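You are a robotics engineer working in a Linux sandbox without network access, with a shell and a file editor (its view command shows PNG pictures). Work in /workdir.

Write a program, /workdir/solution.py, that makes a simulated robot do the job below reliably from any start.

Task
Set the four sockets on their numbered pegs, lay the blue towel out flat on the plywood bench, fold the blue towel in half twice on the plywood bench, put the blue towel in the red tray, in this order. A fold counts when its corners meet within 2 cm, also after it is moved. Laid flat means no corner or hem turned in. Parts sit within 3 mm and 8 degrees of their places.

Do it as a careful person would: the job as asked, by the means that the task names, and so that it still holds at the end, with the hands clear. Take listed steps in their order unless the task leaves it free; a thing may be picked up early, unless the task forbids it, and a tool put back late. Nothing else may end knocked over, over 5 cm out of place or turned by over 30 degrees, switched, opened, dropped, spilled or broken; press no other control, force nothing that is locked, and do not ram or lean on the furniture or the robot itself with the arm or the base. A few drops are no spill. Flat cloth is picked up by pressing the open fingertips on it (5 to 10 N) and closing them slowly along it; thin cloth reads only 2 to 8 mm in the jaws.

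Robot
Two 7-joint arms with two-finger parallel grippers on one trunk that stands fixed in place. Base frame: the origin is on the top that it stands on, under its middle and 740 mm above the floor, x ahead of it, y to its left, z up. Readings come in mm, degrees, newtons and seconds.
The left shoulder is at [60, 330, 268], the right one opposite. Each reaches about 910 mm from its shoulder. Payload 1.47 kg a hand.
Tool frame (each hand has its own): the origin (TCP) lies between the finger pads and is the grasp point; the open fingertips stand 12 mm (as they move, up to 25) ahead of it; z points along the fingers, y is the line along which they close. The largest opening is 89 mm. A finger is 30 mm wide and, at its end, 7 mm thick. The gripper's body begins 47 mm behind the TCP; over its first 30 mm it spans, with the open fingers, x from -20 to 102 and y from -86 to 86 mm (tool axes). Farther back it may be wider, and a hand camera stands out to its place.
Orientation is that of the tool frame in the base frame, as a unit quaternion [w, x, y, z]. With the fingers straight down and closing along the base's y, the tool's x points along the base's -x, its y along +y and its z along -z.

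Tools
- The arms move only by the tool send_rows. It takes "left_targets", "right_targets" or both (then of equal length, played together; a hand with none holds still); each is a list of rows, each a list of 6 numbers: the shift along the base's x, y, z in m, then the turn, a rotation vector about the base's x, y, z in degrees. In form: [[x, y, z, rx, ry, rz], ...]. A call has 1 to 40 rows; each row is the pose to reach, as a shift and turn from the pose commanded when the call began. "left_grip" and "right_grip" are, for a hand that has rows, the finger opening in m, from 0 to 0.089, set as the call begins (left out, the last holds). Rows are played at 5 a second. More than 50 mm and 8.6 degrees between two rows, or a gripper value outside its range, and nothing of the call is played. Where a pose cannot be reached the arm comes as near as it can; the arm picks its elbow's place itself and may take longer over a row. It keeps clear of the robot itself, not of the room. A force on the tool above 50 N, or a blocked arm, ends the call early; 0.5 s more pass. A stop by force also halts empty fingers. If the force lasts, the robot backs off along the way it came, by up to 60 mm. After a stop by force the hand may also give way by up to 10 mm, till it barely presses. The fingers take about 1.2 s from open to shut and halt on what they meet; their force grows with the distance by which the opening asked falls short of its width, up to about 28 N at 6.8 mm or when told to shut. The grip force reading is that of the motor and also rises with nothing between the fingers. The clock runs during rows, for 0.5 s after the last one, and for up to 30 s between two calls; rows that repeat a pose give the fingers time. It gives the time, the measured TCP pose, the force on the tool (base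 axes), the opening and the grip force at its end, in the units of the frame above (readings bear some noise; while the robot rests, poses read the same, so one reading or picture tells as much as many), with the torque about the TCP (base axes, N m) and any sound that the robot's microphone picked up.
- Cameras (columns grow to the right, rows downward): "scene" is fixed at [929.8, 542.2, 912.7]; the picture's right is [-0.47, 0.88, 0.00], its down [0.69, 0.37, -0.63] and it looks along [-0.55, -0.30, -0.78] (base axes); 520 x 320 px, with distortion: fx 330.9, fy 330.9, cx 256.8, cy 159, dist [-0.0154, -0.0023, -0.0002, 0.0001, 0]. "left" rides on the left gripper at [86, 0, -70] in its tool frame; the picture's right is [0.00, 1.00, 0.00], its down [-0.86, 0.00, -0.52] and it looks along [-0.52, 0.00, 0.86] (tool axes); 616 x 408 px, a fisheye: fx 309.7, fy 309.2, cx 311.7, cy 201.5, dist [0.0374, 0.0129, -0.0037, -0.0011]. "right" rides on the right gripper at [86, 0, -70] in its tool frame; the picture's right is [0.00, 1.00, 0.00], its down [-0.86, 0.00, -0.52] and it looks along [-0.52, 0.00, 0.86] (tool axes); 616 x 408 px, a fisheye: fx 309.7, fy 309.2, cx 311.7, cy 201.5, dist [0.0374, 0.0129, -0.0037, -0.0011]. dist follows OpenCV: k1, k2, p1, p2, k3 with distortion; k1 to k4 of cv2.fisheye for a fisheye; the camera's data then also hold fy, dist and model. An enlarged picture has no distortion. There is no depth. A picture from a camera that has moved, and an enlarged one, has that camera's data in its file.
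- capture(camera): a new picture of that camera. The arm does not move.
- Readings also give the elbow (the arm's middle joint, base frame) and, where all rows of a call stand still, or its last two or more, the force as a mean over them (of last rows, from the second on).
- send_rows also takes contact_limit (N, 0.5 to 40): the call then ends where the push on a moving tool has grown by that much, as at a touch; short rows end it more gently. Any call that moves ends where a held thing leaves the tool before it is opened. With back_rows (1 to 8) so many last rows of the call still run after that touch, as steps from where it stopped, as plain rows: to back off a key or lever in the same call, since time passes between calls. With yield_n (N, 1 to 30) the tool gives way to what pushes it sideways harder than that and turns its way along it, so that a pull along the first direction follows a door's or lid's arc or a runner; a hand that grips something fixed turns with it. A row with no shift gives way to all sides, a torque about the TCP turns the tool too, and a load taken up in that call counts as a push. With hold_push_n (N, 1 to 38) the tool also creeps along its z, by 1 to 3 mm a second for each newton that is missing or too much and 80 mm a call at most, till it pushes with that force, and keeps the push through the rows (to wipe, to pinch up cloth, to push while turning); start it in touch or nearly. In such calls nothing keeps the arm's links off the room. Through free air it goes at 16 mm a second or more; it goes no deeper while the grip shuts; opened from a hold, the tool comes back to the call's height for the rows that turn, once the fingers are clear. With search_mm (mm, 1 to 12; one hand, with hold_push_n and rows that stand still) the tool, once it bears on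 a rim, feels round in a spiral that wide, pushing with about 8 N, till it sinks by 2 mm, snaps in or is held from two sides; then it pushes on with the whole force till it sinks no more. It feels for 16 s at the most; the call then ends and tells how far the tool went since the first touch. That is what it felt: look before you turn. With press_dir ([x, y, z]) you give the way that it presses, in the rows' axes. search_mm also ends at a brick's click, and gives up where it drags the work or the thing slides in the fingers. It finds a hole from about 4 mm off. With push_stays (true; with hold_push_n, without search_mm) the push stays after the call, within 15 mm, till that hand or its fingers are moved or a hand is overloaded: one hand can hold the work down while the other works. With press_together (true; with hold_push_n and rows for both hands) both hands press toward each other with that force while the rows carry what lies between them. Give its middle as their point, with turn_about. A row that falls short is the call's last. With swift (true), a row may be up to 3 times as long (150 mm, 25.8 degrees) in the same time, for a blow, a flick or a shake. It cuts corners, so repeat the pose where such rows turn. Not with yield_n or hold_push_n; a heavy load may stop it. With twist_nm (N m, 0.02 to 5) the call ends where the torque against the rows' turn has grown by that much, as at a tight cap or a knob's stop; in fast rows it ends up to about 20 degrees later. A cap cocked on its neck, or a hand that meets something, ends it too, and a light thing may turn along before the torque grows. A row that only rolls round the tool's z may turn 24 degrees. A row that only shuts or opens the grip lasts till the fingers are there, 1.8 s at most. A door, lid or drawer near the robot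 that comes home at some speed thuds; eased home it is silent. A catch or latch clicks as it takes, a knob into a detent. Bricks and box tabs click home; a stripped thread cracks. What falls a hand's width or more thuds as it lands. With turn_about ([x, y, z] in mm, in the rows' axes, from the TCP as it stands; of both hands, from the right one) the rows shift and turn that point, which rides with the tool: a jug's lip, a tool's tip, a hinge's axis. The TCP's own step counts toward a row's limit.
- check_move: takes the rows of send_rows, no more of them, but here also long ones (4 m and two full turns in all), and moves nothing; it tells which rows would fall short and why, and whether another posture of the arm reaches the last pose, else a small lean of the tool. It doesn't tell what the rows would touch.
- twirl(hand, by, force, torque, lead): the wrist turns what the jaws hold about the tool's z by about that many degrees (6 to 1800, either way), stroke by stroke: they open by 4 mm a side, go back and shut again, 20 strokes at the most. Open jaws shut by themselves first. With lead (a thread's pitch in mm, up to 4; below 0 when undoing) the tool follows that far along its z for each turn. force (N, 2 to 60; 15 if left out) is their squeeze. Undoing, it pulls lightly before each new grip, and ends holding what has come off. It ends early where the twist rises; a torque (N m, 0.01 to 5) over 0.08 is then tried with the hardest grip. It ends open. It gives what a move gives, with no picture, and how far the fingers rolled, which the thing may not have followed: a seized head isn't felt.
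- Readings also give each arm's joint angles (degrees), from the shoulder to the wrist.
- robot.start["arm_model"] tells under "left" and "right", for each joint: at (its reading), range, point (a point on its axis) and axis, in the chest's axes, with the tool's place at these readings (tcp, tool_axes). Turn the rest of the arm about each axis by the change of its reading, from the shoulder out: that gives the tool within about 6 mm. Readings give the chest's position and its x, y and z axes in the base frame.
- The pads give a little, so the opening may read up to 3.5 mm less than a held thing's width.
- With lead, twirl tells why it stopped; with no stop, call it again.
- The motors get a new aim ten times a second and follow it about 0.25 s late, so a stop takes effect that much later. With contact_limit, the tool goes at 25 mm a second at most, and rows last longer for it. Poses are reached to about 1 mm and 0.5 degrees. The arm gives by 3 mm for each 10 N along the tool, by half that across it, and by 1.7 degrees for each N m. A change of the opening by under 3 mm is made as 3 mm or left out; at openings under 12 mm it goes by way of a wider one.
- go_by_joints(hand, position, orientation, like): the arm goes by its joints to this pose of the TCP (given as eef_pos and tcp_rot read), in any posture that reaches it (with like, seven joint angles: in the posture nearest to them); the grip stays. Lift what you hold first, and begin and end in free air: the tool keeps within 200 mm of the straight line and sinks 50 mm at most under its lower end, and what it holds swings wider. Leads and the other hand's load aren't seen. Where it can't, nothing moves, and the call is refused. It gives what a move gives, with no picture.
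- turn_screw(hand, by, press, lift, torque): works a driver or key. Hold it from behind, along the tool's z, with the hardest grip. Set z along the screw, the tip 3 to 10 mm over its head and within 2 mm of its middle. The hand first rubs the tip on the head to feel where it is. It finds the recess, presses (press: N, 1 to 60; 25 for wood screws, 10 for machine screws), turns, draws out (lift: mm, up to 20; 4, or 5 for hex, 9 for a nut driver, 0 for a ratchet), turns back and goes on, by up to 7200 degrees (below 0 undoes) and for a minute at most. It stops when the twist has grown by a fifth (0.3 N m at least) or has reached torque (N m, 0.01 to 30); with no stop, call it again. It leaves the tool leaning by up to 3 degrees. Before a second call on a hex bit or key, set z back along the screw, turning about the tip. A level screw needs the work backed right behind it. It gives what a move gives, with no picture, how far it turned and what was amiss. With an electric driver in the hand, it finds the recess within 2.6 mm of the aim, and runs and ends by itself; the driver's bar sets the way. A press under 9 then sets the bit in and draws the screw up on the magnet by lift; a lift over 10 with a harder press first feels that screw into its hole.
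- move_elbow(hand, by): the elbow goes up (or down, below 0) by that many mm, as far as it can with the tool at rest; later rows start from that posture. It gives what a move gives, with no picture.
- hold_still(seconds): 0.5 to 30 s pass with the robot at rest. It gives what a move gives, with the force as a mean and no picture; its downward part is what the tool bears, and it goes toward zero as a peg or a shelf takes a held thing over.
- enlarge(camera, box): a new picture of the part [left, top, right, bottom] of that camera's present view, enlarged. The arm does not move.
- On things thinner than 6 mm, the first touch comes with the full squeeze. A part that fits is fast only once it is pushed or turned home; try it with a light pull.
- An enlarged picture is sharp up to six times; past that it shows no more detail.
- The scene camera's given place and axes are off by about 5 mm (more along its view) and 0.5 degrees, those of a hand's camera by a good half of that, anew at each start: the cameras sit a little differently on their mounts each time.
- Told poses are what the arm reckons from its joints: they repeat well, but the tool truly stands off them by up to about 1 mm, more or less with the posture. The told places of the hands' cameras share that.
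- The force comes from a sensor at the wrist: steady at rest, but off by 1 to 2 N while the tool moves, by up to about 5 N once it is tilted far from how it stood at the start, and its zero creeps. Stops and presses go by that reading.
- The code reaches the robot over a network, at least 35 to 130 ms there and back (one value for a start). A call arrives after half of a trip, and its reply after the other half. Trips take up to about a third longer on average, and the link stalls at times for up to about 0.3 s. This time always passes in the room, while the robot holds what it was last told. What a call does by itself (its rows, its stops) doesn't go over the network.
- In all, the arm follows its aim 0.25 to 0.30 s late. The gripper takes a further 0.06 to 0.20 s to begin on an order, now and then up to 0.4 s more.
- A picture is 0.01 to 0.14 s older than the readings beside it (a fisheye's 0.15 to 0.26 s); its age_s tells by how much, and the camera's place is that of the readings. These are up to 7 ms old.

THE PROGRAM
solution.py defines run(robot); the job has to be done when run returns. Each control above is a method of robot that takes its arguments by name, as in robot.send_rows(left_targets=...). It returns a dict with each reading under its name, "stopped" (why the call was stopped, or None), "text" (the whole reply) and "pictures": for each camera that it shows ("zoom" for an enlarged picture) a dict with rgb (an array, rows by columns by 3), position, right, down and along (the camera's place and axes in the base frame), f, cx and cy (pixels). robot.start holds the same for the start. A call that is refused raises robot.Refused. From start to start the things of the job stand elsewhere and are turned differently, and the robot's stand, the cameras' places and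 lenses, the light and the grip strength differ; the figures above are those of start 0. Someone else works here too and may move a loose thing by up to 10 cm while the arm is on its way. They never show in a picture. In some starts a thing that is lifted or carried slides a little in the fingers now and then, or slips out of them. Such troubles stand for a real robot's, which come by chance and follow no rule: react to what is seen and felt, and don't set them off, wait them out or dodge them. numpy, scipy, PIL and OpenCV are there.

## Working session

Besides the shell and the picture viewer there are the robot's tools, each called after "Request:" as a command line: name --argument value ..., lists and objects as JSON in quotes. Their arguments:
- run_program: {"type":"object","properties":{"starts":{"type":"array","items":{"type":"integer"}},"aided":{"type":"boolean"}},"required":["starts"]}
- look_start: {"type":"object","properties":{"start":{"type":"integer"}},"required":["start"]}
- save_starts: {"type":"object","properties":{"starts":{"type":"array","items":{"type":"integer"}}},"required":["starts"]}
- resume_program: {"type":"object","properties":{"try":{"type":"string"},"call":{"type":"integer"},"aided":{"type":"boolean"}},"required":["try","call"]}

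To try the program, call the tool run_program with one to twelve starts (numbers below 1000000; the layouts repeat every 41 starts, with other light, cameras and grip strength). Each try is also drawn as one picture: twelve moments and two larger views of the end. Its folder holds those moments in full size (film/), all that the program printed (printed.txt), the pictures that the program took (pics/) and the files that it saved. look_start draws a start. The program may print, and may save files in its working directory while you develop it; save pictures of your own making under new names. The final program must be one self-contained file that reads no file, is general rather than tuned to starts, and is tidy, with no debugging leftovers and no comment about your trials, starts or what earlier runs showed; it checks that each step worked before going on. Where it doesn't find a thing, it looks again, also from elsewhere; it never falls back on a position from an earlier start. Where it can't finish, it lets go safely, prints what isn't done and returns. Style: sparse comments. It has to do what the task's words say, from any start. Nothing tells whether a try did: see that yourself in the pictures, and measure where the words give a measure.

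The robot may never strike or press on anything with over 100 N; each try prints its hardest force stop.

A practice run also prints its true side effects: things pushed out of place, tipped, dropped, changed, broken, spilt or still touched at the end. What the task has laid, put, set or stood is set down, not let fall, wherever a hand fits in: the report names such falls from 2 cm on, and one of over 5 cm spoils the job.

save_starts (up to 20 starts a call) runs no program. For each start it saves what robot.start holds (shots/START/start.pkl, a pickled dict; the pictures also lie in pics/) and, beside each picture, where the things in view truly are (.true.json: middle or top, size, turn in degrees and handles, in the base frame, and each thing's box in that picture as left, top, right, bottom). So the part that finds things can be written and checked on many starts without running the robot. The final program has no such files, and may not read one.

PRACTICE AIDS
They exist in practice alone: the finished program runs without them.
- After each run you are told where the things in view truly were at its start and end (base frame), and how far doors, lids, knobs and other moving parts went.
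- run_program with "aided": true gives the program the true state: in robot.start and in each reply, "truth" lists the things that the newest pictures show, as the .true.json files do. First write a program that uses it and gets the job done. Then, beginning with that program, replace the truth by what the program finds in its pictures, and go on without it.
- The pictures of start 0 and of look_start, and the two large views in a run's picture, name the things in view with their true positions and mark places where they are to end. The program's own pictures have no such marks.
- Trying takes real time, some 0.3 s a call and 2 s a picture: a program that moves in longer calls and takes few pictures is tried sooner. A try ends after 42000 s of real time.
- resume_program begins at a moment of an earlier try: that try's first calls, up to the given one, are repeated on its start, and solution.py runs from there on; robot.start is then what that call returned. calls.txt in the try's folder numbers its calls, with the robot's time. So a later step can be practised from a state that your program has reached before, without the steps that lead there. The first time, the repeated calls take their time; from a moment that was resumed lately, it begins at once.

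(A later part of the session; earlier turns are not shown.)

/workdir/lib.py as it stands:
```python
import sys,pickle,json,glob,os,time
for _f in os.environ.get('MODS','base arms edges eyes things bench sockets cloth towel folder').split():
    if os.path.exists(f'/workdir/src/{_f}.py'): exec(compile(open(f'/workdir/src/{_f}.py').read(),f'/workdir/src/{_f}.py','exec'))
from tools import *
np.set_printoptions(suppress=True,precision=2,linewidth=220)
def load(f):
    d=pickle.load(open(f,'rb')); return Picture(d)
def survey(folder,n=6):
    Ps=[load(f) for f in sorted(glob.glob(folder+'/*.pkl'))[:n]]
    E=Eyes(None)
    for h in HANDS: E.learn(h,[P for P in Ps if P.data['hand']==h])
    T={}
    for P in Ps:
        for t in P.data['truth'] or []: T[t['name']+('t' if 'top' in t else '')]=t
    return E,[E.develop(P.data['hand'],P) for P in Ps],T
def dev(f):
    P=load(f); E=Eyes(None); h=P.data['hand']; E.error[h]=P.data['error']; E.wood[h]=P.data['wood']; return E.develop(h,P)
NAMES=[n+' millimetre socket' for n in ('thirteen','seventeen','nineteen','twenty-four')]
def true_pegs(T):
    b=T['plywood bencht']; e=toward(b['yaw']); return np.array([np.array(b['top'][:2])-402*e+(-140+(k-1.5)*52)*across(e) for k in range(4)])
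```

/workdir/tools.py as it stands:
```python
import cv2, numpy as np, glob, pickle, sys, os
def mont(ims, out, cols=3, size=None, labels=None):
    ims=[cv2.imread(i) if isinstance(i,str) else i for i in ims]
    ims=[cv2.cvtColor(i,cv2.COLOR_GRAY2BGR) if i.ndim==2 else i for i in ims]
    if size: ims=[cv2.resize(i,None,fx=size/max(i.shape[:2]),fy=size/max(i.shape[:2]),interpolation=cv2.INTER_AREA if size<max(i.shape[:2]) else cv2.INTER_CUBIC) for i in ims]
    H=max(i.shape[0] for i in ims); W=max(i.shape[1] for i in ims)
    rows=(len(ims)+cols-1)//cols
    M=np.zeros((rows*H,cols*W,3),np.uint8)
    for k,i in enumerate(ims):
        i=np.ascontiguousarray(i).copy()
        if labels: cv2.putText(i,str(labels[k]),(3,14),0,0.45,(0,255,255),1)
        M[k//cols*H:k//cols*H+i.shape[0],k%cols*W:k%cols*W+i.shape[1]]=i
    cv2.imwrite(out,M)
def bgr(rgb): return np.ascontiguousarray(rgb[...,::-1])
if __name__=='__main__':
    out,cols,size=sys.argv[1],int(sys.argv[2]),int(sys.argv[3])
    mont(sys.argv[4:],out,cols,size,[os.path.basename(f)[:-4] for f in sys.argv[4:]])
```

```bash
cd /workdir; cat src/arms.py; cat src/dbg.py src/dbg2.py exp/e30.py exp/e63.py exp/e42.py
```

```text
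def fingertip(opening):
    return 25 - 13 * (opening / OPEN) ** 2.6


def hand_points(opening):
    """The hand's outside, in tool axes."""
    steps = ((0, 0), (7, 0), (7, 9), (13, 19), (13, 32), (23, 42), (38, 58))
    fingers = [(x, side * (opening / 2 + out), fingertip(opening) - back)
               for x in np.linspace(-15, 15, 5) for out, back in steps for side in (1, -1)]
    blocks = (((-20, 20), (-45, -15, 15, 45), (-47,)), ((-38, 38), (-45, -15, 15, 45), (-70, -100, -150, -210)),
              ((-72,), (-25, 0, 25), (-85, -105, -125)), ((55, 75, 102), (-18, 0, 18), (-52, -85)))
    return np.array(fingers + [p for block in blocks for p in itertools.product(*block)], float)


def hand_gap(a, b):
    if dist(a[:3], b[:3]) > 480:
        return math.inf
    return spatial.distance.cdist(*(p[:3] + tool_rot(p).apply(hand_points(40)) for p in (a, b))).min()


def turn_rate(a, b):
    """By how much the tool would turn from a to b at its highest rate on the way."""
    rots = [tool_rot(p) for p in np.linspace(a, b, 13)]
    return 12 * math.degrees(max((r * s.inv()).magnitude() for r, s in zip(rots, rots[1:])))


class Arms:
    """Both arms in absolute terms. Yaw is not wrapped, so that it follows the last joint."""

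    def __init__(self, robot):
        self.robot = robot
        self.now = {}
        self.aim = {}
        self.moving = False
        self.note(robot.start)
        model = robot.start["arm_model"]
        self.shoulder = {h: np.array(model[h]["point"][0]) + robot.start["chest position"] for h in HANDS}
        for hand in HANDS:
            sign = -np.sign(model[hand]["axis"][0][2])
            self.aim[hand] = pose(self.pos(hand), 0, self.azimuth(hand, self.pos(hand)) + sign * self.joints(hand)[6])
            self.settle(hand)

    def note(self, reply):
        self.now.update({k: v for k, v in reply.items() if k != "pictures"})
        return reply

    def pos(self, hand):
        return np.array(self.now[hand + "_eef_pos"], float)

    def rot(self, hand):
        w, x, y, z = self.now[hand + "_tcp_rot"]
        return Rotation.from_quat([x, y, z, w])

    def force(self, hand):
        return np.array(self.now[hand + "_wrist_force"], float)

    def width(self, hand):
        return float(self.now[hand + "_grip_width"])

    def joints(self, hand):
        return np.array(self.now[hand + "_joint angles"], float)

    def outward(self, hand, xy):
        return unit(np.asarray(xy[:2]) - self.shoulder[hand][:2])

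    def azimuth(self, hand, xy):
        return heading(self.outward(hand, xy))

    def radius(self, hand, xy):
        return dist(xy[:2], self.shoulder[hand][:2])

    def wrist(self, hand, p):
        """Where the wrist comes to stand, from the shoulder."""
        return p[:3] + swing(p[4:]).apply(at(-76 * self.outward(hand, p), 247)) - self.shoulder[hand]

    def stretch(self, hand, p):
        wrist = self.wrist(hand, p)
        if wrist[2] < 0 and math.hypot(*wrist[:2]) < 300:
            wrist[2] = 0
        return float(np.linalg.norm(wrist))

    def twist(self, hand, p):
        """About how far the last joint stands from its middle, with the elbow up."""
        wrist, plain = self.wrist(hand, p), p[3] - self.azimuth(hand, p)
        span = np.linalg.norm(wrist)
        dip = math.acos(min(1, (span ** 2 + FOREARM ** 2 - UPPER_ARM ** 2) / (2 * FOREARM * span))) - math.asin(wrist[2] / span)
        forearm = at(math.cos(dip) * unit(wrist[:2]), -math.sin(dip))
        return abs(plain + wrap(heading(tool_rot(p).apply(forearm, inverse=True)) - plain))

    def strain(self, hand, p):
        """How awkward a pose is for the arm."""
        twist, stretch = self.twist(hand, p), self.stretch(hand, p)
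        apart = min(self.radius(other(hand), p[:3] + swing(p[4:]).apply(UP * back)) for back in (80, 247))
        if twist > 205 or not 130 < stretch < 665 or apart < 228 or abs(heading(self.wrist(hand, p))) > 135:
            return math.inf
        excess = ((twist - 150) / 8, (190 - stretch) / 25, (stretch - 570) / 40, (280 - apart) / 30)
        return (twist / 100) ** 2 + sum(max(0, e) ** 2 for e in excess) + math.hypot(*p[4:]) / 30

    def reaching(self, hand, xy, z, yaw=None):
        """Fingers as nearly down as the arm's length allows."""
        yaw = self.aim[hand][3] if yaw is None else yaw
        out = self.outward(hand, xy)
        sense = 1 if self.stretch(hand, pose(xy, z, yaw)) > 400 else -1
        for lean in range(0, 64, 3):
            p = pose(xy, z, yaw, sense * lean * out)
            if 190 < self.stretch(hand, p) < 620:
                break
        return p

    def settle(self, hand):
        """Take the measured pose as the commanded one."""
        self.aim[hand] = pose_of(self.pos(hand), self.rot(hand), self.aim[hand][3])

    def easy_yaw(self, hand, xy, yaw, period=360.0):
        """The equivalent of yaw that keeps the last joint nearest its middle."""
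        middle = self.azimuth(hand, xy)
        return middle + wrap(yaw - middle, period)

    def here(self, hand, xy=None, z=None, yaw=None, lean=None):
        now = self.aim[hand]
        return pose(now if xy is None else xy, now[2] if z is None else z,
                    now[3] if yaw is None else yaw, now[4:] if lean is None else lean)

    def rows(self, hand, poses):
        """Past half a turn the rotation vector grows on instead of flipping."""
        start, turn, rows = self.aim[hand], np.zeros(3), []
        for p in poses:
            short = (tool_rot(p) * tool_rot(start).inv()).as_rotvec(degrees=True)
            turn = min(short, short - 360 * unit(short), key=lambda v: dist(v, turn))
            rows.append(np.r_[(p[:3] - start[:3]) / 1000, turn].tolist())
        return rows

    def send(self, tracks, grips=None, **options):
        """One call; tracks maps a hand to its poses, row by row. Tells whether it was cut short."""
        for hand, poses in tracks.items():
            options[hand + "_targets"] = self.rows(hand, poses)
        for hand, opening in (grips or {}).items():
            options[hand + "_grip"] = float(np.clip(opening, 0, OPEN)) / 1000
        try:
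            reply = self.note(self.robot.send_rows(**options))
        except self.robot.Refused as refusal:
            raise Trouble("a move was refused") from refusal
        self.moving = True
        halt = reply["stopped"] or next((key for key in reply if "out of reach" in key), None)
        for hand, poses in tracks.items():
            self.aim[hand] = np.array(poses[-1], float)
            if halt or "hold_push_n" in options:
                self.settle(hand)
        return halt

    def tracks(self, ways, speed):
        """Rows through the way points of each hand, leg by leg in step."""
        here = {h: self.aim[h] for h in ways}
        tracks = {h: [] for h in ways}
        for leg in range(len(next(iter(ways.values())))):
            count = 0
            for h in ways:
                step = ways[h][leg] - here[h]
                sinking = step[2] < 0 and ways[h][leg][2] < 130
                count = max(count, math.ceil(np.linalg.norm(step[:3]) / min(speed / 5, 48) - 0.01),
                            math.ceil(-step[2] / 18 - 0.01) * sinking,
                            math.ceil(turn_rate(here[h], ways[h][leg]) / 8.3 - 0.01))
            for h in ways:
                tracks[h] += list(np.linspace(here[h], ways[h][leg], count + 1)[1:])
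                here[h] = ways[h][leg]
        return {h: t or [ways[h][-1]] for h, t in tracks.items()}

    def way(self, hand, goal, z, start=None):
        """Up to height z, round the arm's own foot, and down."""
        start = self.aim[hand] if start is None else start
        a, b = raised(start, max(0, z - start[2])), raised(goal, max(0, z - goal[2]))
        points, first, last = [a], self.azimuth(hand, a), self.azimuth(hand, b)
        nearest = min(self.radius(hand, p) for p in np.linspace(a, b, 11))
        if nearest < 220 and abs(last - first) > 30:
            for share in np.linspace(0, 1, 2 + int(abs(last - first) / 30))[1:-1]:
                radius = max(230, (1 - share) * self.radius(hand, a) + share * self.radius(hand, b))
                xy = self.shoulder[hand][:2] + radius * toward(first + share * (last - first))
                points.append(np.r_[xy, (a + share * (b - a))[2:]])
        return points + [b, goal]

    def withdraw(self, hand, z):
        """Up to height z; where that is barred, back along the fingers or away from the robot."""
        for _ in range(4):
            p = self.aim[hand]
            if p[2] > z - 3 or not self.attempt({hand: [self.here(hand, z=z)]}):
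                return
            p = self.aim[hand]
            for way in (swing(p[4:]).apply(UP), at(unit(p[:2]), 1), at(self.outward(hand, p), 1),
                        at(self.outward(other(hand), p), 0.3)):
                steps = [p + np.r_[d * way, 0, 0, 0] for d in (10, 20, 30)]
                if self.possible({hand: steps}) and not self.attempt({hand: steps[-1:]}):
                    break

    def astray(self, hand):
        """Whether the upper arm has rolled so far that rows may soon lead nowhere."""
        return abs(self.joints(hand)[2]) > 65

    def lift_elbow(self, hand):
        if self.astray(hand):
            with contextlib.suppress(self.robot.Refused):
                self.note(self.robot.move_elbow(hand=hand, by=200))

    def unwind(self, hand, goal, like):
        self.withdraw(hand, 220)
        x, y, z, w = tool_rot(goal).as_quat()
        try:
            self.note(self.robot.go_by_joints(hand=hand, position=goal[:3].tolist(), orientation=[w, x, y, z], like=like))
        except self.robot.Refused:
            return
        self.aim[hand], self.moving = goal, True
        self.settle(hand)

    def clashes(self, tracks):
        """Whether these rows bring one hand against the other."""
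        least = min(12, hand_gap(*self.aim.values()) - 2)
        return any(hand_gap(*row) < least for row in zip(*(tracks.get(h, itertools.repeat(self.aim[h])) for h in HANDS)))

    def possible(self, ways):
        if self.clashes(self.tracks(ways, 240)):
            return False
        here = {h: self.aim[h] for h in ways}
        tracks = {h: [] for h in ways}
        for leg in zip(*ways.values()):
            if all(np.allclose(p, here[h]) for h, p in zip(ways, leg)):
                continue
            count = 1 + int(max(np.abs(p - here[h])[3:].sum() for h, p in zip(ways, leg)) / 60)
            for h, p in zip(ways, leg):
                tracks[h] += list(np.linspace(here[h], p, count + 1)[1:])
                here[h] = p
        if not any(tracks.values()):
            return True
        picks = np.unique(np.linspace(0, max(map(len, tracks.values())) - 1, 40).round().astype(int))
        try:
            reply = self.robot.check_move(**{h + "_targets": self.rows(h, np.array(t)[picks]) for h, t in tracks.items()})
        except self.robot.Refused:
            return False
        return not any("fall short" in key for key in reply)

    def attempt(self, ways, speed=240.0, grips=None, **options):
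        tracks = self.tracks(ways, speed)
        if self.clashes(tracks):
            return "the hands would touch"
        while True:
            total = len(next(iter(tracks.values())))
            count = 1
            while count < min(40, total) and all(
                    np.abs(t[count][3:] - self.aim[h][3:]).sum() < 170 for h, t in tracks.items()):
                count += 1
            halt = self.send({h: t[:count] for h, t in tracks.items()}, grips, **options)
            if halt or count == total:
                return halt
            tracks, grips = {h: t[count:] for h, t in tracks.items()}, None

    def follow(self, ways, **options):
        halt = self.attempt(ways, **options)
        if halt:
            raise Trouble("a move was cut short: " + halt)

    def move(self, hand, *way, grip=None, **options):
        self.follow({hand: list(way)}, grips=None if grip is None else {hand: grip}, **options)

    def grip(self, hands, opening, rows=1, **options):
        hands = [hands] if isinstance(hands, str) else hands
        self.send({h: [self.aim[h]] * rows for h in hands}, {h: opening for h in hands}, **options)

    def wait(self, seconds):
        self.note(self.robot.hold_still(seconds=seconds))
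        self.moving = False
import pickle, time
np.set_printoptions(suppress=True, precision=1, linewidth=250)
_n = [0]
_log = open("log.txt", "a")
def log(*a):
    print(*a, file=_log, flush=True)
def keep(name, obj):
    _n[0] += 1
    if isinstance(obj, Picture):
        obj = obj.data
    pickle.dump(obj, open(f"{_n[0]:03d}_{name}.pkl", "wb"))
def truth(A, word):
    return [t for t in A.now.get("truth", []) if word in t["name"]]
def brief(A, hand, tag=""):
    log(tag, hand[0], "t", A.now["t"], A.pos(hand), A.aim[hand][3:].round(), "F", A.force(hand), "w", A.width(hand), A.now[hand+"_grip_force"], "q", A.joints(hand).round().astype(int), "ez", A.now[hand+"_elbow"][2])
def towel_truth(A, tag=""):
    for t in truth(A, "towel"):
        log(tag, "towel", np.array(t["own_corners"]).astype(int).tolist(), t["lies_open"], t["top_z"])
def snap(A, centre=(380, 120, 50), half=330, name="s"):
    if not hasattr(A, "scene0"):
        A.scene0 = Picture(A.robot.start["pictures"]["scene"]) if "scene" in A.robot.start.get("pictures", {}) else Picture(A.robot.capture(camera="scene")["pictures"]["scene"])
    p = A.scene0
    uv = p.project(np.array(centre, float)); r = half * p.f[0] / dist(centre, p.pos)
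    z = A.note(A.robot.enlarge(camera="scene", box=[int(k) for k in (max(0, uv[0]-r), max(0, uv[1]-r), min(p.w, uv[0]+r), min(p.h, uv[1]+r))]))
    towel_truth(A, name)
    return z
def corners(A):
    return np.array(truth(A, "towel")[0]["own_corners"])
def bench_xy(A, u, v):
    b = [t for t in A.robot.start["truth"] if "bench" in t["name"]][0]
    e = toward(b["yaw"])
    return np.array(b["top"][:2]) + u*e + v*across(e)
_take = Eyes.take
def _keep_take(self, hand, box=None):
    P = _take(self, hand, box); A = self.arms
    if hand == "scene":
        keep("scene", dict(P.data, truth=A.now.get("truth"), hand=hand, t=A.now["t"], error=self.error.get(hand), wood=self.wood.get(hand))); return P
    keep(hand + ("_zoom" if box else ""), dict(P.data, truth=A.now.get("truth"), tcp=A.pos(hand), aim=A.aim[hand].copy(), hand=hand, width=A.width(hand), t=A.now["t"], error=self.error.get(hand), wood=self.wood.get(hand)))
    return P
Eyes.take = _keep_take
def _fmt(v):
    if isinstance(v, Socket): return f"S{v.k}({v.foot.round(1)} tilt {v.tilt:.1f} yaw {v.yaw():.1f})"
    if isinstance(v, Rail): return f"Rail({v.middle.round(1)} {v.yaw:.1f} {v.lift:.1f})"
    if isinstance(v, (Picture,)): return "P"
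    if isinstance(v, np.ndarray): return str(v.round(1)) if v.size < 13 else "arr"
    if isinstance(v, (list, tuple)): return "(" + ", ".join(_fmt(x) for x in v[:8]) + ")"
    if isinstance(v, dict): return "{" + ", ".join(f"{k}: {_fmt(x)}" for k, x in v.items()) + "}"
    if isinstance(v, float): return f"{v:.2f}"
    return str(v)[:110] if isinstance(v, (str, int, bool, np.generic, type(None))) else type(v).__name__
_A = []
def trace(cls, *names, args=True):
    for name in names:
        def wrap_(f, name=name):
            def g(*a, **k):
                t0 = time.process_time()
                r = f(*a, **k)
                log(f"[{_A[0].now['t'] if _A else 0} #{_n[0]} cpu{time.process_time()-t0:.1f}] {name}", _fmt(a[1:]) if args else "", "->", _fmt(r))
                return r
            return g
        f = cls.__dict__[name]
        setattr(cls, name, staticmethod(wrap_(f.__func__)) if isinstance(f, staticmethod) else wrap_(f))
_init = Arms.__init__
def _init2(self, robot):
    _A.append(self); _init(self, robot)
    self.robot = _Spy(robot)
_why = [""]
class _Spy:
    def __init__(self, robot): self._r = robot
    def __getattr__(self, k): return getattr(self._r, k)
    def check_move(self, **k):
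        r = self._r.check_move(**k); t = r["text"]; _why[0] = t[t.find("(") + 1:][:70].replace("\n", " "); return r
Arms.__init__ = _init2
_send = Arms.send
def _send2(self, tracks, grips=None, **o):
    r = _send(self, tracks, grips, **o)
    if r or o or grips:
        for h in tracks: brief(self, h, f"   {'HALT ' + r[:150] if r else ''} {grips or ''} {o or ''}")
    for h in tracks:
        if self.now[h + "_elbow"][2] < 330: log("LOW ELBOW", h, self.now[h + "_elbow"], self.joints(h))
    return r
Arms.send = _send2
_possible = Arms.possible
def _possible2(self, ways):
    r = _possible(self, ways)
    if not r: log("   impossible", {h: _fmt(w[-1]) for h, w in ways.items()}, _why[0])
    return r
Arms.possible = _possible2
trace(SocketSetter, "choose", "held", "look_from", "locate")
trace(Socket, "find"); trace(Rail, "refined", args=False)
def gaps(A, tag=""):
    if not truth(A, "towel"): return
    C = corners(A); log(tag, "T", C.astype(int).tolist(), truth(A, "towel")[0]["lies_open"], truth(A, "towel")[0]["top_z"], "01,23,03,12,02,13:", [round(dist(C[i], C[j])) for i, j in ((0, 1), (2, 3), (0, 3), (1, 2), (0, 2), (1, 3))])
_f0 = _fmt
def _fmt(v):
    if isinstance(v, Tip): return f"Tip({v.xy.round()} a{v.angle:.0f} f{v.flaw:.0f})"
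    if isinstance(v, Sheet): return f"Sheet(area {v.area / 1314:.1f} box {dist(*v.box[:2]):.0f}x{dist(*v.box[1:3]):.0f} hid {len(v.hidden)} {' '.join(_fmt(t)[3:] for t in v.tips)})"
    if isinstance(v, Hem): return f"Hem({v.tip.xy.round()} {heading(v.along):.0f} free {v.free:.0f})"
    if isinstance(v, Overhang): return f"Over({v.keeper} skew {v.skew} edge {v.edge.round()} near {v.near.round()} far {v.far.round()})"
    if isinstance(v, Landing): return f"Land({v.end.round()} {v.angle} n {v.n.round(1)})"
    if isinstance(v, Tray): return f"Tray({v.middle.round()} {v.yaw} {v.sure})"
    return _f0(v)
_look = TowelFolder.look
def _look2(self):
    s = _look(self); log(f"[{self.arms.now['t']} #{_n[0]}] LOOK", _fmt(s), "misfit", [round(s.misfit(*d)) for d in ((450, 292), (292, 225), (225, 146))], "faults", s.faults().round(1)); gaps(self.arms); return s
TowelFolder.look = _look2
_tray = Tray.__init__
def _tray2(self, *a):
    _tray(self, *a); log("TRAY", _fmt(self), [(t["top"], t["yaw"]) for t in truth(_A[0], "tray") if "top" in t])
Tray.__init__ = _tray2
SNAP = [True]
def _snapper(cls, name, z=80):
    f = cls.__dict__[name]
    def g(self, *a, **k):
        r = f(self, *a, **k)
        if SNAP[0]: snap(self.arms, (*self.centre, z), 380)
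        return r
    setattr(cls, name, g)
trace(ClothHands, "lay", "take", "hoist", args=False); trace(Arms, "unwind")
_ov = TowelFolder.overhead
def _ov2(self, xy, z):
    r = _ov(self, xy, z)
    if z == 260: log(f"[{self.arms.now['t']} #{_n[0]} cpu0] peek"); gaps(self.arms, "   PEEK")
    return r
TowelFolder.overhead = _ov2
import os
def start_towel(robot, plan=True):
    W = Worker(robot); B = W.bench; F = TowelFolder(W)
    for h in HANDS: W.arms.withdraw(h, 120)
    W.arms.note(robot.capture(camera="scene"))
    b = [t for t in W.arms.now["truth"] if "bench" in t["name"]][0]; e = toward(b["yaw"])
    cam = robot.capture(camera="scene")["pictures"]["scene"]["position"]
    name = "/workdir/tmp/state_%d_%d_%d.pkl" % tuple(cam)
    B.rail = Rail(np.array(b["top"][:2]) - 402 * e - 140 * across(e), b["yaw"] + 90)
    B.sockets = {k: Socket(k, at(B.rail.peg(k), 12)) for k in range(4)}
    if os.path.exists(name):
        bench, eyes, lens, tray = pickle.load(open(name, "rb"))
        B.__dict__.update(bench); W.eyes.error, W.eyes.wood = eyes; W.eyes.lens = {h: Picture(d) for h, d in lens.items()}
        F.tray = Tray.__new__(Tray); F.tray.__dict__.update(tray); F.hands.map_room(F.tray)
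        C = corners(W.arms)[:, :2]; F.near, F.axis = C.mean(0), toward(90)
        if plan: F.plan_folds()
        return F
    F.begin()
    pickle.dump(({k: v for k, v in B.__dict__.items() if isinstance(v, np.ndarray)}, (W.eyes.error, W.eyes.wood), {h: p.data for h, p in W.eyes.lens.items()}, F.tray.__dict__), open(name, "wb"))
    return F
def raw(A, hand, half=45, point=None):
    rot = A.rot(hand); q = rot.inv().apply((tips_of(A.aim[hand]) if point is None else point) - A.pos(hand)) - CAMERA_AT
    c = CAMERA_AXES @ q; r = math.hypot(*c[:2]); uv = c[:2] / r * math.atan2(r, c[2]) * 312 + [310, 202]; k = min(200, max(52, half * 310 / np.linalg.norm(q)))
    uv = np.clip(uv, k, [616 - k, 408 - k])
    if A.moving: A.wait(0.5)
    A.note(A.robot.enlarge(camera=hand, box=[int(v) for v in (uv[0] - k, uv[1] - k, uv[0] + k, uv[1] + k)]))
def quick(robot):
    W = Worker(robot); H = ClothHands(W); return W.arms, H
def _step(cls, *names):
    for name in names:
        def w(f, name=name):
            def g(self, *a, **k):
                log(f"[{self.arms.now['t']} #{_n[0]}] STEP {name}")
                try:
                    return f(self, *a, **k)
                except Trouble as e:
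                    log(f"[{self.arms.now['t']} #{_n[0]}] TROUBLE in {name}: {e}"); raise
            return g
        setattr(cls, name, w(cls.__dict__[name]))
_step(TowelFolder, "gather", "take_peak", "spread", "fold", "stow"); _step(ClothHands, "catch", "unpinch", "flatten")
def _watch(cls, *names):
    for name in names:
        def w(f, name=name):
            def g(self, *a, **k):
                try:
                    return f(self, *a, **k)
                except Trouble as e:
                    log(f"[{self.arms.now['t']} #{_n[0]}] TROUBLE in {name}: {e}"); raise
            return g
        setattr(cls, name, w(cls.__dict__[name]))
_watch(TowelFolder, "look"); _watch(ClothHands, "take"); _watch(SocketSetter, "step")
_look3 = TowelFolder.look
def _look4(self):
    if self.arms.now["t"] > TMAX: raise SystemError("late")
    return _look3(self)
TowelFolder.look = _look4
TMAX = 9999
_ho = ClothHands.hoist
def _ho2(self, *a, **k):
    r = _ho(self, *a, **k); A = self.arms; snap(A, (*self.line()[0], a[0] / 2), 280); gaps(A, "   HANG"); return r
ClothHands.hoist = _ho2
def _after(cls, name, z=30, half=260):
    f = cls.__dict__[name]
    def g(self, *a, **k):
        try:
            return f(self, *a, **k)
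        finally:
            A = self.arms; snap(A, (*corners(A).mean(0)[:2], z) if truth(A, "towel") else (380, 0, z), half); gaps(A, "   " + name)
    setattr(cls, name, g)
_after(ClothHands, "turn_over"); _after(TowelFolder, "find_pairs")
_fp = TowelFolder.find_pairs
def _fp2(self, place):
    log("   pairs planned", place.near, place.far); _fp(self, place); log("   pairs found", place.near, place.far)
TowelFolder.find_pairs = _fp2
trace(TowelFolder, "find_edge"); _after(ClothHands, "bite"); _after(TowelFolder, "carry")
_g0 = gaps
_P = []
def gaps(A, tag=""):
    _g0(A, tag)
    if truth(A, "towel"):
        C = corners(A)[:, :2]; c = np.array(truth(A, "towel")[0]["centre"][:2])
        if dist(C[0], C[2]) < 70 and _P:
            s = _P[0].sense; n = toward(heading(c - C.mean(0)) + s * 33); out = -s * across(n)
            log("   REL (out,n) nearUp nearLow farLow farUp", ((C[_P[1]] - C.mean(0)) @ np.array([out, n]).T).round().astype(int).tolist(), "MAX", round(spatial.distance.pdist(corners(A)).max()))
_fp3 = TowelFolder.find_pairs
def _fp4(self, place):
    _fp3(self, place); C = corners(self.arms); far = sorted(np.argsort(C[:, :2] @ place.out)[:2], key=lambda i: C[i, 2]); order = [3 - far[1], 3 - far[0], far[0], far[1]]
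    _P[:] = [place, order]; B = np.array([place.out, place.n]).T
    log("   REL once near", ((C[order[:2], :2] - place.near) @ B).round().tolist(), "far", ((C[order[2:], :2] - place.far) @ B).round().tolist())
TowelFolder.find_pairs = _fp4
def run(robot):
    F = start_towel(robot); A = F.arms
    F.gather = F.spread = F.first_holds = None
    with contextlib.suppress(TypeError, Trouble):
        for k in range(4):
            if F.advance(F.look()): break
```

```bash
cd /workdir; cat lg.sh v.sh looks.py | head -60; grep -n "STEP fold" -A45 runs/119_start1/log.txt | cut -c1-260 | head -90
```

```text
#!/bin/bash
# compact log of the newest (or given) run
cd /workdir; d=${1:-$(ls -d runs/* | tail -1)}
grep -v "^s towel" $d/log.txt | sed -E 's/HALT stopped in row [0-9]+ \((left|right) hand\): the force on the tool changed.*\{.contact_limit.: [0-9.]+\}/TOUCH/; s/ q \[.*//; s/, .press_dir.: \[0, 0, -1\]//; s/01,23,03,12,02,13://; s/ +/ /g' | grep -E "${G:-.}" | uniq | cut -c1-${W:-170} | tail -${TAIL:-40}
#!/bin/bash
cd /workdir; G=${G:-"LOOK|T \[|lay|STEP|TROUB|imposs|: 0"} W=${W:-170} ./lg.sh; d=$(ls -d runs/* | tail -1); rm -f tmp/m.png; python3 tools.py tmp/m.png ${1:-3} ${2:-440} $d/pics/*zoom.png 2>/dev/null
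import sys,re,os
from lib import *
# looks.py run... : top-down rectified views at every LOOK
ims=[];lab=[]
for d in sys.argv[2:]:
    d,_,sel=d.partition(':'); d=d if d.startswith('runs') else 'runs/'+d.replace('_','_start')
    for n in (sel.split(',') if sel else re.findall(r'#(\d+)\] LOOK',open(d+'/log.txt').read())):
        P=dev(glob.glob(f'{d}/{int(n):03d}_*.pkl')[0]); t=[t for t in P.data['truth'] or [] if 'towel' in t['name']]
        m=np.argwhere(clothy(P)[:240]&(P.light[:240,:,2]>70))[:,::-1]
        c=np.mean(t[0]['own_corners'],0)[:2] if t else P.on_plane(np.median(m,0),0)[:2]
        H=float(os.environ.get('H',310)); G=Grid(c,H,H/248); im=bgr(P.sample(G.points(2),P.rgb))
        if os.environ.get('K'):
            m=P.sample(G.points(2),clothy(P).astype(np.uint8))>0; g=im.astype(np.float32).sum(2); g/=np.median(g[m]); im//=2; im[m]=np.clip((g[m]-0.7)/0.5*255,0,255)[:,None]
        for k,q in enumerate(t[0]['own_corners'] if t else []):
            u=G.cells(q).round().astype(int); cv2.circle(im,tuple(u.tolist()),3,(0,255,255),1)
        im=np.ascontiguousarray(im[::-1])
        for k,q in enumerate(t[0]['own_corners'] if t else []):
            u=G.cells(q).round().astype(int); cv2.putText(im,str(k),(int(u[0])+6,int(im.shape[0]-u[1])),0,0.6,(0,255,255),1)
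        ims.append(im); lab.append(d.split('_start')[1]+' #'+n)
cols=int(sys.argv[1]); mont(ims,'tmp/m.png',cols,min(400,1600//cols),lab)
141:[319.2 #43] STEP fold
142-    {'left': 36.0}  l t 321.5 [278.  121.8 150.1] [-37.   0.   0.] F [ 0.3  0.4 -0.2] w 35.5 0.2 q [  0 -37  44 155  30  58 -18] ez 524.2
143-    {'right': 36.0}  r t 326.1 [ 416.7 -146.1  195.2] [102.   0.   0.] F [0.7 0.6 0.2] w 35.9 0.0 q [ 37 -11  -9 134  -2  57 -73] ez 566.2
144-    {'left': 36.0}  l t 332.2 [275.9 121.4  40.1] [-37.   0.   0.] F [ 0.   0.3 -0.1] w 35.5 0.0 q [ -9 -14  59 162  27  27 -12] ez 559.0
145-   HALT stopped in row 2 (left hand): the force on the tool changed by as much as was asked; the commanded pose now lies on the row's line, as far along as th  {'contact_limit': 4} l t 333.8 [276.5 122.1  26. ] [-37.  -0.  -0.] F [-0.3  0.1  3.2] w 35.5 0.
146-    {'right': 36.0}  r t 334.8 [469.8 -28.   39.8] [143.   0.   0.] F [ 0.5  0.3 -0.1] w 35.9 0.0 q [  42   24   -6  119    4   37 -109] ez 513.8
147-   HALT stopped in row 2 (right hand): the force on the tool changed by as much as was asked; the commanded pose now lies on the row's line, as far along as t  {'contact_limit': 4} r t 336.3 [470.5 -27.4  26.5] [142.  -0.  -0.] F [0.3 0.8 1.6] w 35.9 0.1 q
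148-    {'left': 36.0, 'right': 36.0} {'hold_push_n': 7, 'press_dir': [0, 0, -1]} l t 337.5 [276.6 120.4  26.2] [-37.   0.   0.] F [0.3 1.3 5. ] w 35.9 0.8 q [-14  -9  63 163  21  23  -8] ez 561.0
149-    {'left': 36.0, 'right': 36.0} {'hold_push_n': 7, 'press_dir': [0, 0, -1]} r t 337.5 [471.  -27.1  26.1] [142.  -0.  -0.] F [-1.   0.   7.4] w 36.5 0.8 q [  41   26   -5  119    4   35 -109] ez 509.2
150-    {'left': 6, 'right': 6} {'hold_push_n': 7, 'press_dir': [0, 0, -1]} l t 340.3 [277.4 119.6  26.5] [-37.   0.   0.] F [-0.5  1.7 10.2] w 5.1 0.1 q [-14  -9  63 162  20  23  -7] ez 560.8
151-    {'left': 6, 'right': 6} {'hold_push_n': 7, 'press_dir': [0, 0, -1]} r t 340.3 [471.7 -25.9  26.4] [142.   0.  -0.] F [0.  0.  8.8] w 4.8 0.0 q [  42   26   -5  119    3   35 -108] ez 508.0
152-    {'left': 0, 'right': 0}  l t 341.7 [276.4 120.2  26.3] [-37.   0.   0.] F [ 0.9 -0.7  2.9] w 2.5 27.6 q [-14  -9  63 163  21  23  -8] ez 561.0
153-    {'left': 0, 'right': 0}  r t 341.7 [471.3 -26.8  26.3] [142.   0.  -0.] F [0.6 1.3 5.2] w 2.5 28.0 q [  41   26   -5  119    4   35 -109] ez 509.0
154-[341.7 #45 cpu0.5] take  -> {left: ([277.9 121.1  24.  -37.4   0.   -0. ], Spot), right: ([471.1 -27.8  24.  142.6  -0.    0. ], Spot)}
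155-   HALT stopped in row 1 (right hand): the force on the tool changed by as much as was asked; the commanded pose now lies on the row's line, as far along as t  {'contact_limit': 2.2} l t 346.1 [269.8 125.  269.8] [-37.   0.  -0.] F [ 1.7 -0.9 -0.3] w 2.5 2
156-   HALT stopped in row 1 (right hand): the force on the tool changed by as much as was asked; the commanded pose now lies on the row's line, as far along as t  {'contact_limit': 2.2} r t 346.1 [475.3 -31.4 267.2] [142.  -0.   0.] F [-0.6  1.1  0.1] w 2.5 2
157-[346.1 #45 cpu0.0] tauten  -> 258.09
158-[346.1 #45 cpu0.1] hoist  -> None
159-s towel [[249, 138, 32], [265, 134, 34], [493, -43, 28], [478, -46, 31]] 0.05 258.0
160-   HANG T [[249, 138, 32], [265, 134, 34], [493, -43, 28], [478, -46, 31]] 0.05 258.0 01,23,03,12,02,13: [17, 16, 294, 289, 304, 279]
161-[357.1 #45 cpu0.5] lay  -> Over(left skew 20 edge [524. -44.] near [556. -76.] far [ 291. -199.])
162-    {'right': 30}  r t 358.3 [219.1  -0.8  31.8] [25.  0.  0.] F [0.6 0.7 0.1] w 29.6 0.0 q [ 30   5  34 151  -7  25  45] ez 556.0
163-   pairs planned [555.8 -75.6] [ 291.1 -199. ]
164-    {'right': 89.0}  r t 362.4 [ 487.5 -143.3  260. ] [105.  -4.  15.] F [0.5 0.1 0.1] w 88.7 0.0 q [ 25  -2  -9 115  17  68 -96] ez 563.0
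165-[363.4 #46 cpu0] peek
166-   PEEK T [[553, -60, -34], [539, -73, -24], [282, -205, 1], [297, -197, 1]] 0.5 19.0 01,23,03,12,02,13: [22, 17, 292, 290, 309, 273]
167-s towel [[553, -60, -34], [539, -73, -24], [282, -205, 1], [297, -197, 1]] 0.5 19.0
168-   find_pairs T [[553, -60, -34], [539, -73, -24], [282, -205, 1], [297, -197, 1]] 0.5 19.0 01,23,03,12,02,13: [22, 17, 292, 290, 309, 273]
169-   pairs found [559.2 -72.2] [ 283.7 -202.5]
170-   REL once near [[-0.0, 14.0], [-19.0, 8.0]] far [[-3.0, -2.0], [14.0, -1.0]]
171-   impossible {'right': '[ 303.5 -195.2   24.7   15.   -24.5   52.6]', 'left': '[ 219.1   -0.9   36.  -335.2    0.    -0. ]'} row 17: joint 7 at its end (1 is at the shoulder); short by 39.0 mm an
172-   impossible {'right': '[ 303.5 -195.2   24.7   15.   -24.5   52.6]', 'left': '[ 219.1   -0.9   36.  -335.2    0.    -0. ]'} row 16: joint 7 at its end (1 is at the shoulder); short by 42.0 mm an
173-   impossible {'right': '[ 303.5 -195.2   24.7   15.   -24.5   52.6]', 'left': '[ 219.1   -0.9   36.  -335.2   -0.     0. ]'} row 16: joint 7 at its end (1 is at the shoulder); short by 34.0 mm an
174-   impossible {'right': '[ 302.  -192.1   29.    15.   -19.    40.8]', 'left': '[ 219.1   -0.9   36.  -335.2    0.    -0. ]'} row 16: joint 7 at its end (1 is at the shoulder); short by 39.0 mm an
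175-   impossible {'right': '[ 302.  -192.1   29.    15.   -19.    40.8]', 'left': '[ 219.1   -0.9   36.  -335.2    0.    -0. ]'} row 15: joint 7 at its end (1 is at the shoulder); short by 42.0 mm an
176-   impossible {'right': '[ 302.  -192.1   29.    15.   -19.    40.8]', 'left': '[ 219.1   -0.9   36.  -335.2   -0.     0. ]'} row 15: joint 7 at its end (1 is at the shoulder); short by 34.0 mm an
177-   impossible {'right': '[ 303.5 -195.2   24.7   35.   -24.5   52.6]', 'left': '[ 219.1   -0.9   36.  -335.2    0.    -0. ]'} row 17: joint 7 at its end (1 is at the shoulder); short by 39.0 mm an
178-   impossible {'right': '[ 303.5 -195.2   24.7   35.   -24.5   52.6]', 'left': '[ 219.1   -0.9   36.  -335.2    0.    -0. ]'} row 16: joint 7 at its end (1 is at the shoulder); short by 42.0 mm an
179-   impossible {'right': '[ 303.5 -195.2   24.7   35.   -24.5   52.6]', 'left': '[ 219.1   -0.9   36.  -335.2   -0.     0. ]'} row 16: joint 7 at its end (1 is at the shoulder); short by 34.0 mm an
180-   impossible {'right': '[ 302.  -192.1   29.    35.   -19.    40.8]', 'left': '[ 219.1   -0.9   36.  -335.2    0.    -0. ]'} row 17: joint 7 at its end (1 is at the shoulder); short by 39.0 mm an
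181-   impossible {'right': '[ 302.  -192.1   29.    35.   -19.    40.8]', 'left': '[ 219.1   -0.9   36.  -335.2    0.    -0. ]'} row 16: joint 7 at its end (1 is at the shoulder); short by 42.0 mm an
182-   impossible {'right': '[ 302.  -192.1   29.    35.   -19.    40.8]', 'left': '[ 219.1   -0.9   36.  -335.2   -0.     0. ]'} row 16: joint 7 at its end (1 is at the shoulder); short by 34.0 mm an
183-s towel [[553, -60, -34], [539, -73, -24], [282, -205, 1], [297, -197, 1]] 0.5 19.0
184-   turn_over T [[553, -60, -34], [539, -73, -24], [282, -205, 1], [297, -197, 1]] 0.5 19.0 01,23,03,12,02,13: [22, 17, 292, 290, 309, 273]
185-[363.4 #46] TROUBLE in fold: the corners are out of reach
186-    {'left': 30}  l t 366.4 [450.9 107.4  32. ] [-155.    0.    0.] F [ 0.3  0.3 -0.2] w 30.4 0.1 q [ -14   23   43  132  -29   34 -105] ez 523.0
```

```bash
cd /workdir; H=300 K=1 python3 looks.py 4 119_1:65,68,71,73 119_7:49,52,55,58 119_7:61 119_3:52,56 119_9:62
```

```text
(no output)
```

View /workdir/tmp/m.png

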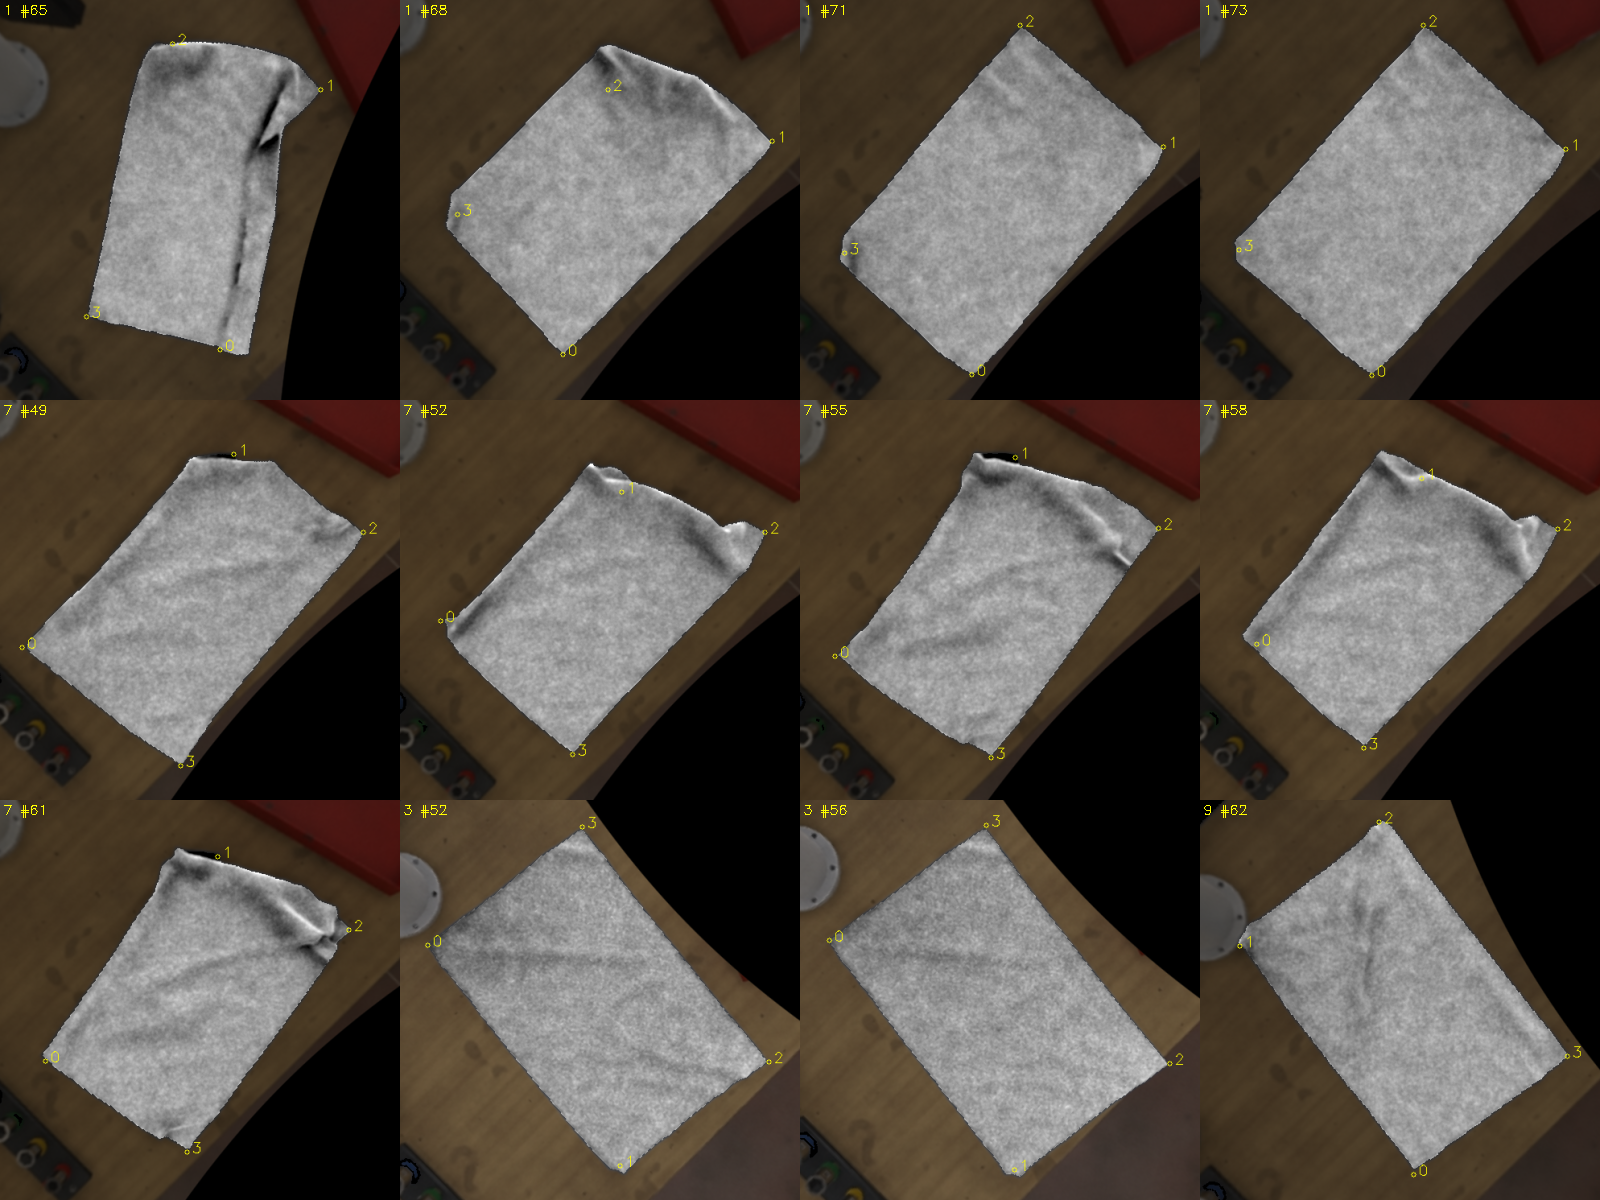

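```bash
cd /workdir; python3 sum.py 07 08 09 10 11 2>/dev/null | grep spread | sed -E 's/ fold.*//; s/_start/_/' | cut -c1-250
```

```text
081_13 S@109 #27:25% !the pinch is empty! #29:26% Gtrail take_peak !T does not lie as expected! #38:61% spread #41:61% spread !T slipped! Gtrail !there is no room for T! trail #48:22% Gtrail !no corner was found! Gtrail !no corner was found! trail !e
086_3 S@127 #29:24% GM #40:97% spread !T slipped! GM #54:53% GM !T does not lie as expected! !end late! END 596.0
087_0 S@120 #26:28% GM unpinch #36:46% GM unpinch #50:98%/m19 spread unpinch !end late! END 514.7
087_13 S@127 #29:25% GM unpinch #39:97%/m15 spread unpinch #42:99%/m14 spread unpinch #45:95%/m28 spread unpinch #48:98%/m12
087_17 S@109 #26:24% GM unpinch #44:97%/m22 spread !T slipped! GM !T slipped! GM !T slipped! !end late! END 538.6
087_21 S@117 #26:25% GM !the corner does not lie open! GM !there is no room for T! GM unpinch #51:96%/m16 spread unpinch !end late! END 540.8
087_3 S@140 #30:25% GM unpinch #43:96%/m16 spread unpinch #46:96%/m18 spread unpinch #49:97%/m19 spread unpinch !end late! END 524.3
087_38 S@136 #29:26% GM unpinch #42:96%/m21 spread !T slipped! GM !there is no room for T! GM !there is no room for T! !end late! END 524.2
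087_7 S@166 #28:25% GM unpinch #41:96%/m22 spread !T is out of reach! #42:95%/m21 spread !T slipped! GM !the corner does not lie open! !end late! END 520.5
090_0 S@146 #29:28% GM unpinch #42:70% GM unpinch #52:79% spread !a move was cut short: stopped in row 12 (left ha! GM unpinch !end late! END 639.0
090_1 S@125 #26:25% GM M M M unpinch #51:72% spread unpinch #54:87%/f5.2 spread unpinch #57:88%/f4.7 spread !T slipped! GM M unpinch !end late! END 867.1
090_6 S@228 #33:24% Gcatch !a move was cut short: stopped in row 8 (right ha! #35:16% GM unpinch #48:66% spread #51:76% spread unpinch #54:87%/f4.5 spread unpinch !end late! END 653.4
107_0 S@129 #27:28% GM M unpinch #41:86%/f4.0 spread unpinch #44:98%/f1.0
107_1 S@119 #27:24% GM unpinch #40:97%/f1.5 flatten #42:97%/f0.6
107_12 S@228 #31:26% GM M M M unpinch #58:93%/f3.8 spread unpinch #61:97%/f2.0 flatten #63:97%/f1.6 flatten !a move was cut short: left hand out of reach, ap! !end late! END 728.4
107_13 S@113 #27:25% GM M unpinch #41:97%/f1.3 flatten !T is out of reach! #42:97%/f1.1 flatten !T is out of reach! #43:97%/f1.3 flatten !T is out of reach! #44:97%/f1.1 spread unpinch #47:98%/f0.9
107_17 S@178 #30:24% GM M M unpinch #54:97%/f1.4 flatten !T is out of reach! #55:97%/f1.4 flatten !T is out of reach! #56:97%/f1.3 flatten !T is out of reach! #57:97%/f1.7 spread !T slipped! GM M unpinch !end late! END 758.9
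107_26 S@109 #27:24% GM !T slipped! GM unpinch #49:63% spread unpinch #52:91%/f4.1 spread unpinch #55:99%/f0.6
107_6 S@117 #27:24% GM M M unpinch #60:91%/f2.4 flatten #62:94%/f1.6 flatten !T is out of reach! #63:94%/f1.6 flatten !T is out of reach! #64:94%/f1.7 spread unpinch #67:95%/f3.6 spread unpinch !end late! END 732.2
107_7 S@277 #35:26% GM unpinch #51:97%/f2.3 flatten #53:98%/f1.2 flatten #55:98%/f1.2 flatten #57:98%/f1.4 spread !T slipped! GM M unpinch !end late! END 801.1
119_0 S@129 #27:28% GM unpinch #37:80% spread unpinch #40:98%/f0.4
119_1 S@138 #30:25% GM unpinch #43:97%/f0.5
119_21 S@167 #34:25% GM M M unpinch #63:81% spread unpinch #66:98%/f0.9
119_26 S@112 #27:24% GM unpinch #40:91%/f4.0 spread unpinch #43:96%/f1.5 flatten #45:97%/f0.9
119_7 S@164 #28:26% GM M M unpinch #49:91%/f3.4 spread #52:80% spread #55:87%/f5.9 spread #58:81% spread #61:85% GM unpinch !end late! END 818.8
```

```bash
cd /workdir; grep -E "LOOK|lay  ->|take  ->|STEP" runs/119_start7/log.txt | cut -c1-250 | tail -32; cat lib.py | head -30
```

```text
[362.3 #43] STEP catch
[409.6 #46 cpu0.6] lay  -> Land([320. 120.] 90 n [-1.  0.])
[409.6 #46] STEP take_peak
[430.2 #48 cpu0.3] take  -> {right: ([485.6  15.6  24.   79.5   0.    0. ], Spot)}
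[445.5 #48 cpu0.7] lay  -> Land([460.   0.] 50 n [ 0.8 -0.6])
[445.5 #48] STEP unpinch
[460.3 #49] LOOK Sheet(area 90.8 box 452x292 hid 0 ([ 365. -209.] a90 f3) ([636. 135.] a84 f7) ([505. 242.] a141 f16) ([380. 247.] a131 f15) ([135. -34.] a89 f5)) misfit [62, 90, 136] faults [3.4 3.3 0.6 2.6]
[460.3 #49] STEP spread
[490.1 #51 cpu1.0] take  -> {left: ([364.5 197.9  24.  -41.    0.   -0. ], Spot), right: ([173.  -30.3  24.   95.5  -0.    0. ], Spot)}
[507.5 #51 cpu1.3] lay  -> Land([280. 140.] 50 n [-0.8  0.6])
[520.0 #52] LOOK Sheet(area 79.8 box 443x281 hid 0 ([630. 174.] a70 f17) ([370. 275.] a111 f9) ([155.  38.] a99 f10) ([ 345. -154.] a94 f3)) misfit [97, 100, 148] faults [9.3 9.4 1.2 1.8]
[520.0 #52] STEP spread
[543.0 #54 cpu0.8] take  -> {left: ([575.4 110.6  24.  -42.    0.   -0. ], Spot), right: ([ 341.7 -116.4   24.     5.4    0.     0. ], Spot)}
[557.7 #54 cpu0.7] lay  -> Land([460.   0.] 50 n [ 0.8 -0.6])
[568.8 #55] LOOK Sheet(area 86.6 box 442x291 hid 0 ([ 375. -160.] a110 f10) ([623. 175.] a91 f5) ([401. 290.] a145 f20) ([352. 290.] a112 f12) ([148. -13.] a88 f4)) misfit [65, 96, 146] faults [5.9 5.8 1.8 2. ]
[568.8 #55] STEP spread
[590.5 #57 cpu1.2] take  -> {left: ([344.1 233.7  24.  -33.9   0.   -0. ], Spot), right: ([185.9 -12.   24.   90.9  -0.    0. ], Spot)}
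[608.1 #57 cpu0.6] lay  -> Land([280. 140.] 50 n [-0.8  0.6])
[619.5 #58] LOOK Sheet(area 80.6 box 433x295 hid 0 ([ 343. -155.] a101 f4) ([631. 164.] a80 f14) ([599. 186.] a136 f29) ([368. 283.] a100 f7) ([162.   9.] a99 f6)) misfit [75, 106, 155] faults [7.6 7.6 3.4 1.5]
[619.5 #58] STEP spread
[640.2 #60 cpu0.8] take  -> {left: ([579.3 104.6  24.  -42.7   0.   -0. ], Spot), right: ([ 339.3 -116.9   24.     5.5    0.     0. ], Spot)}
[656.3 #60 cpu0.5] lay  -> Land([460.   0.] 50 n [ 0.8 -0.6])
[666.8 #61] LOOK Sheet(area 84.7 box 435x287 hid 0 ([ 375. -159.] a113 f10) ([615. 168.] a111 f11) ([358. 288.] a115 f12) ([158. -20.] a94 f5)) misfit [53, 92, 134] faults [5.8 5.7 2.8 2.8]
[684.0 #62 cpu0.8] take  -> {left: ([497.4 136.9  24.  -33.1   0.   -0. ], Spot)}
[684.0 #62] STEP gather
[684.0 #62] STEP catch
[728.6 #68] STEP catch
[775.6 #71 cpu0.6] lay  -> Land([300. 120.] 80 n [-1.   0.2])
[775.6 #71] STEP take_peak
[796.6 #73 cpu0.3] take  -> {right: ([416.5 -16.1  24.   63.8   0.    0. ], Spot)}
[811.2 #73 cpu0.6] lay  -> Land([460.   0.] 50 n [ 0.8 -0.6])
[811.2 #73] STEP unpinch
import sys,pickle,json,glob,os,time
for _f in os.environ.get('MODS','base arms edges eyes things bench sockets cloth towel folder').split():
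    if os.path.exists(f'/workdir/src/{_f}.py'): exec(compile(open(f'/workdir/src/{_f}.py').read(),f'/workdir/src/{_f}.py','exec'))
from tools import *
np.set_printoptions(suppress=True,precision=2,linewidth=220)
def load(f):
    d=pickle.load(open(f,'rb')); return Picture(d)
def survey(folder,n=6):
    Ps=[load(f) for f in sorted(glob.glob(folder+'/*.pkl'))[:n]]
    E=Eyes(None)
    for h in HANDS: E.learn(h,[P for P in Ps if P.data['hand']==h])
    T={}
    for P in Ps:
        for t in P.data['truth'] or []: T[t['name']+('t' if 'top' in t else '')]=t
    return E,[E.develop(P.data['hand'],P) for P in Ps],T
def dev(f):
    P=load(f); E=Eyes(None); h=P.data['hand']; E.error[h]=P.data['error']; E.wood[h]=P.data['wood']; return E.develop(h,P)
NAMES=[n+' millimetre socket' for n in ('thirteen','seventeen','nineteen','twenty-four')]
def true_pegs(T):
    b=T['plywood bencht']; e=toward(b['yaw']); return np.array([np.array(b['top'][:2])-402*e+(-140+(k-1.5)*52)*across(e) for k in range(4)])
```

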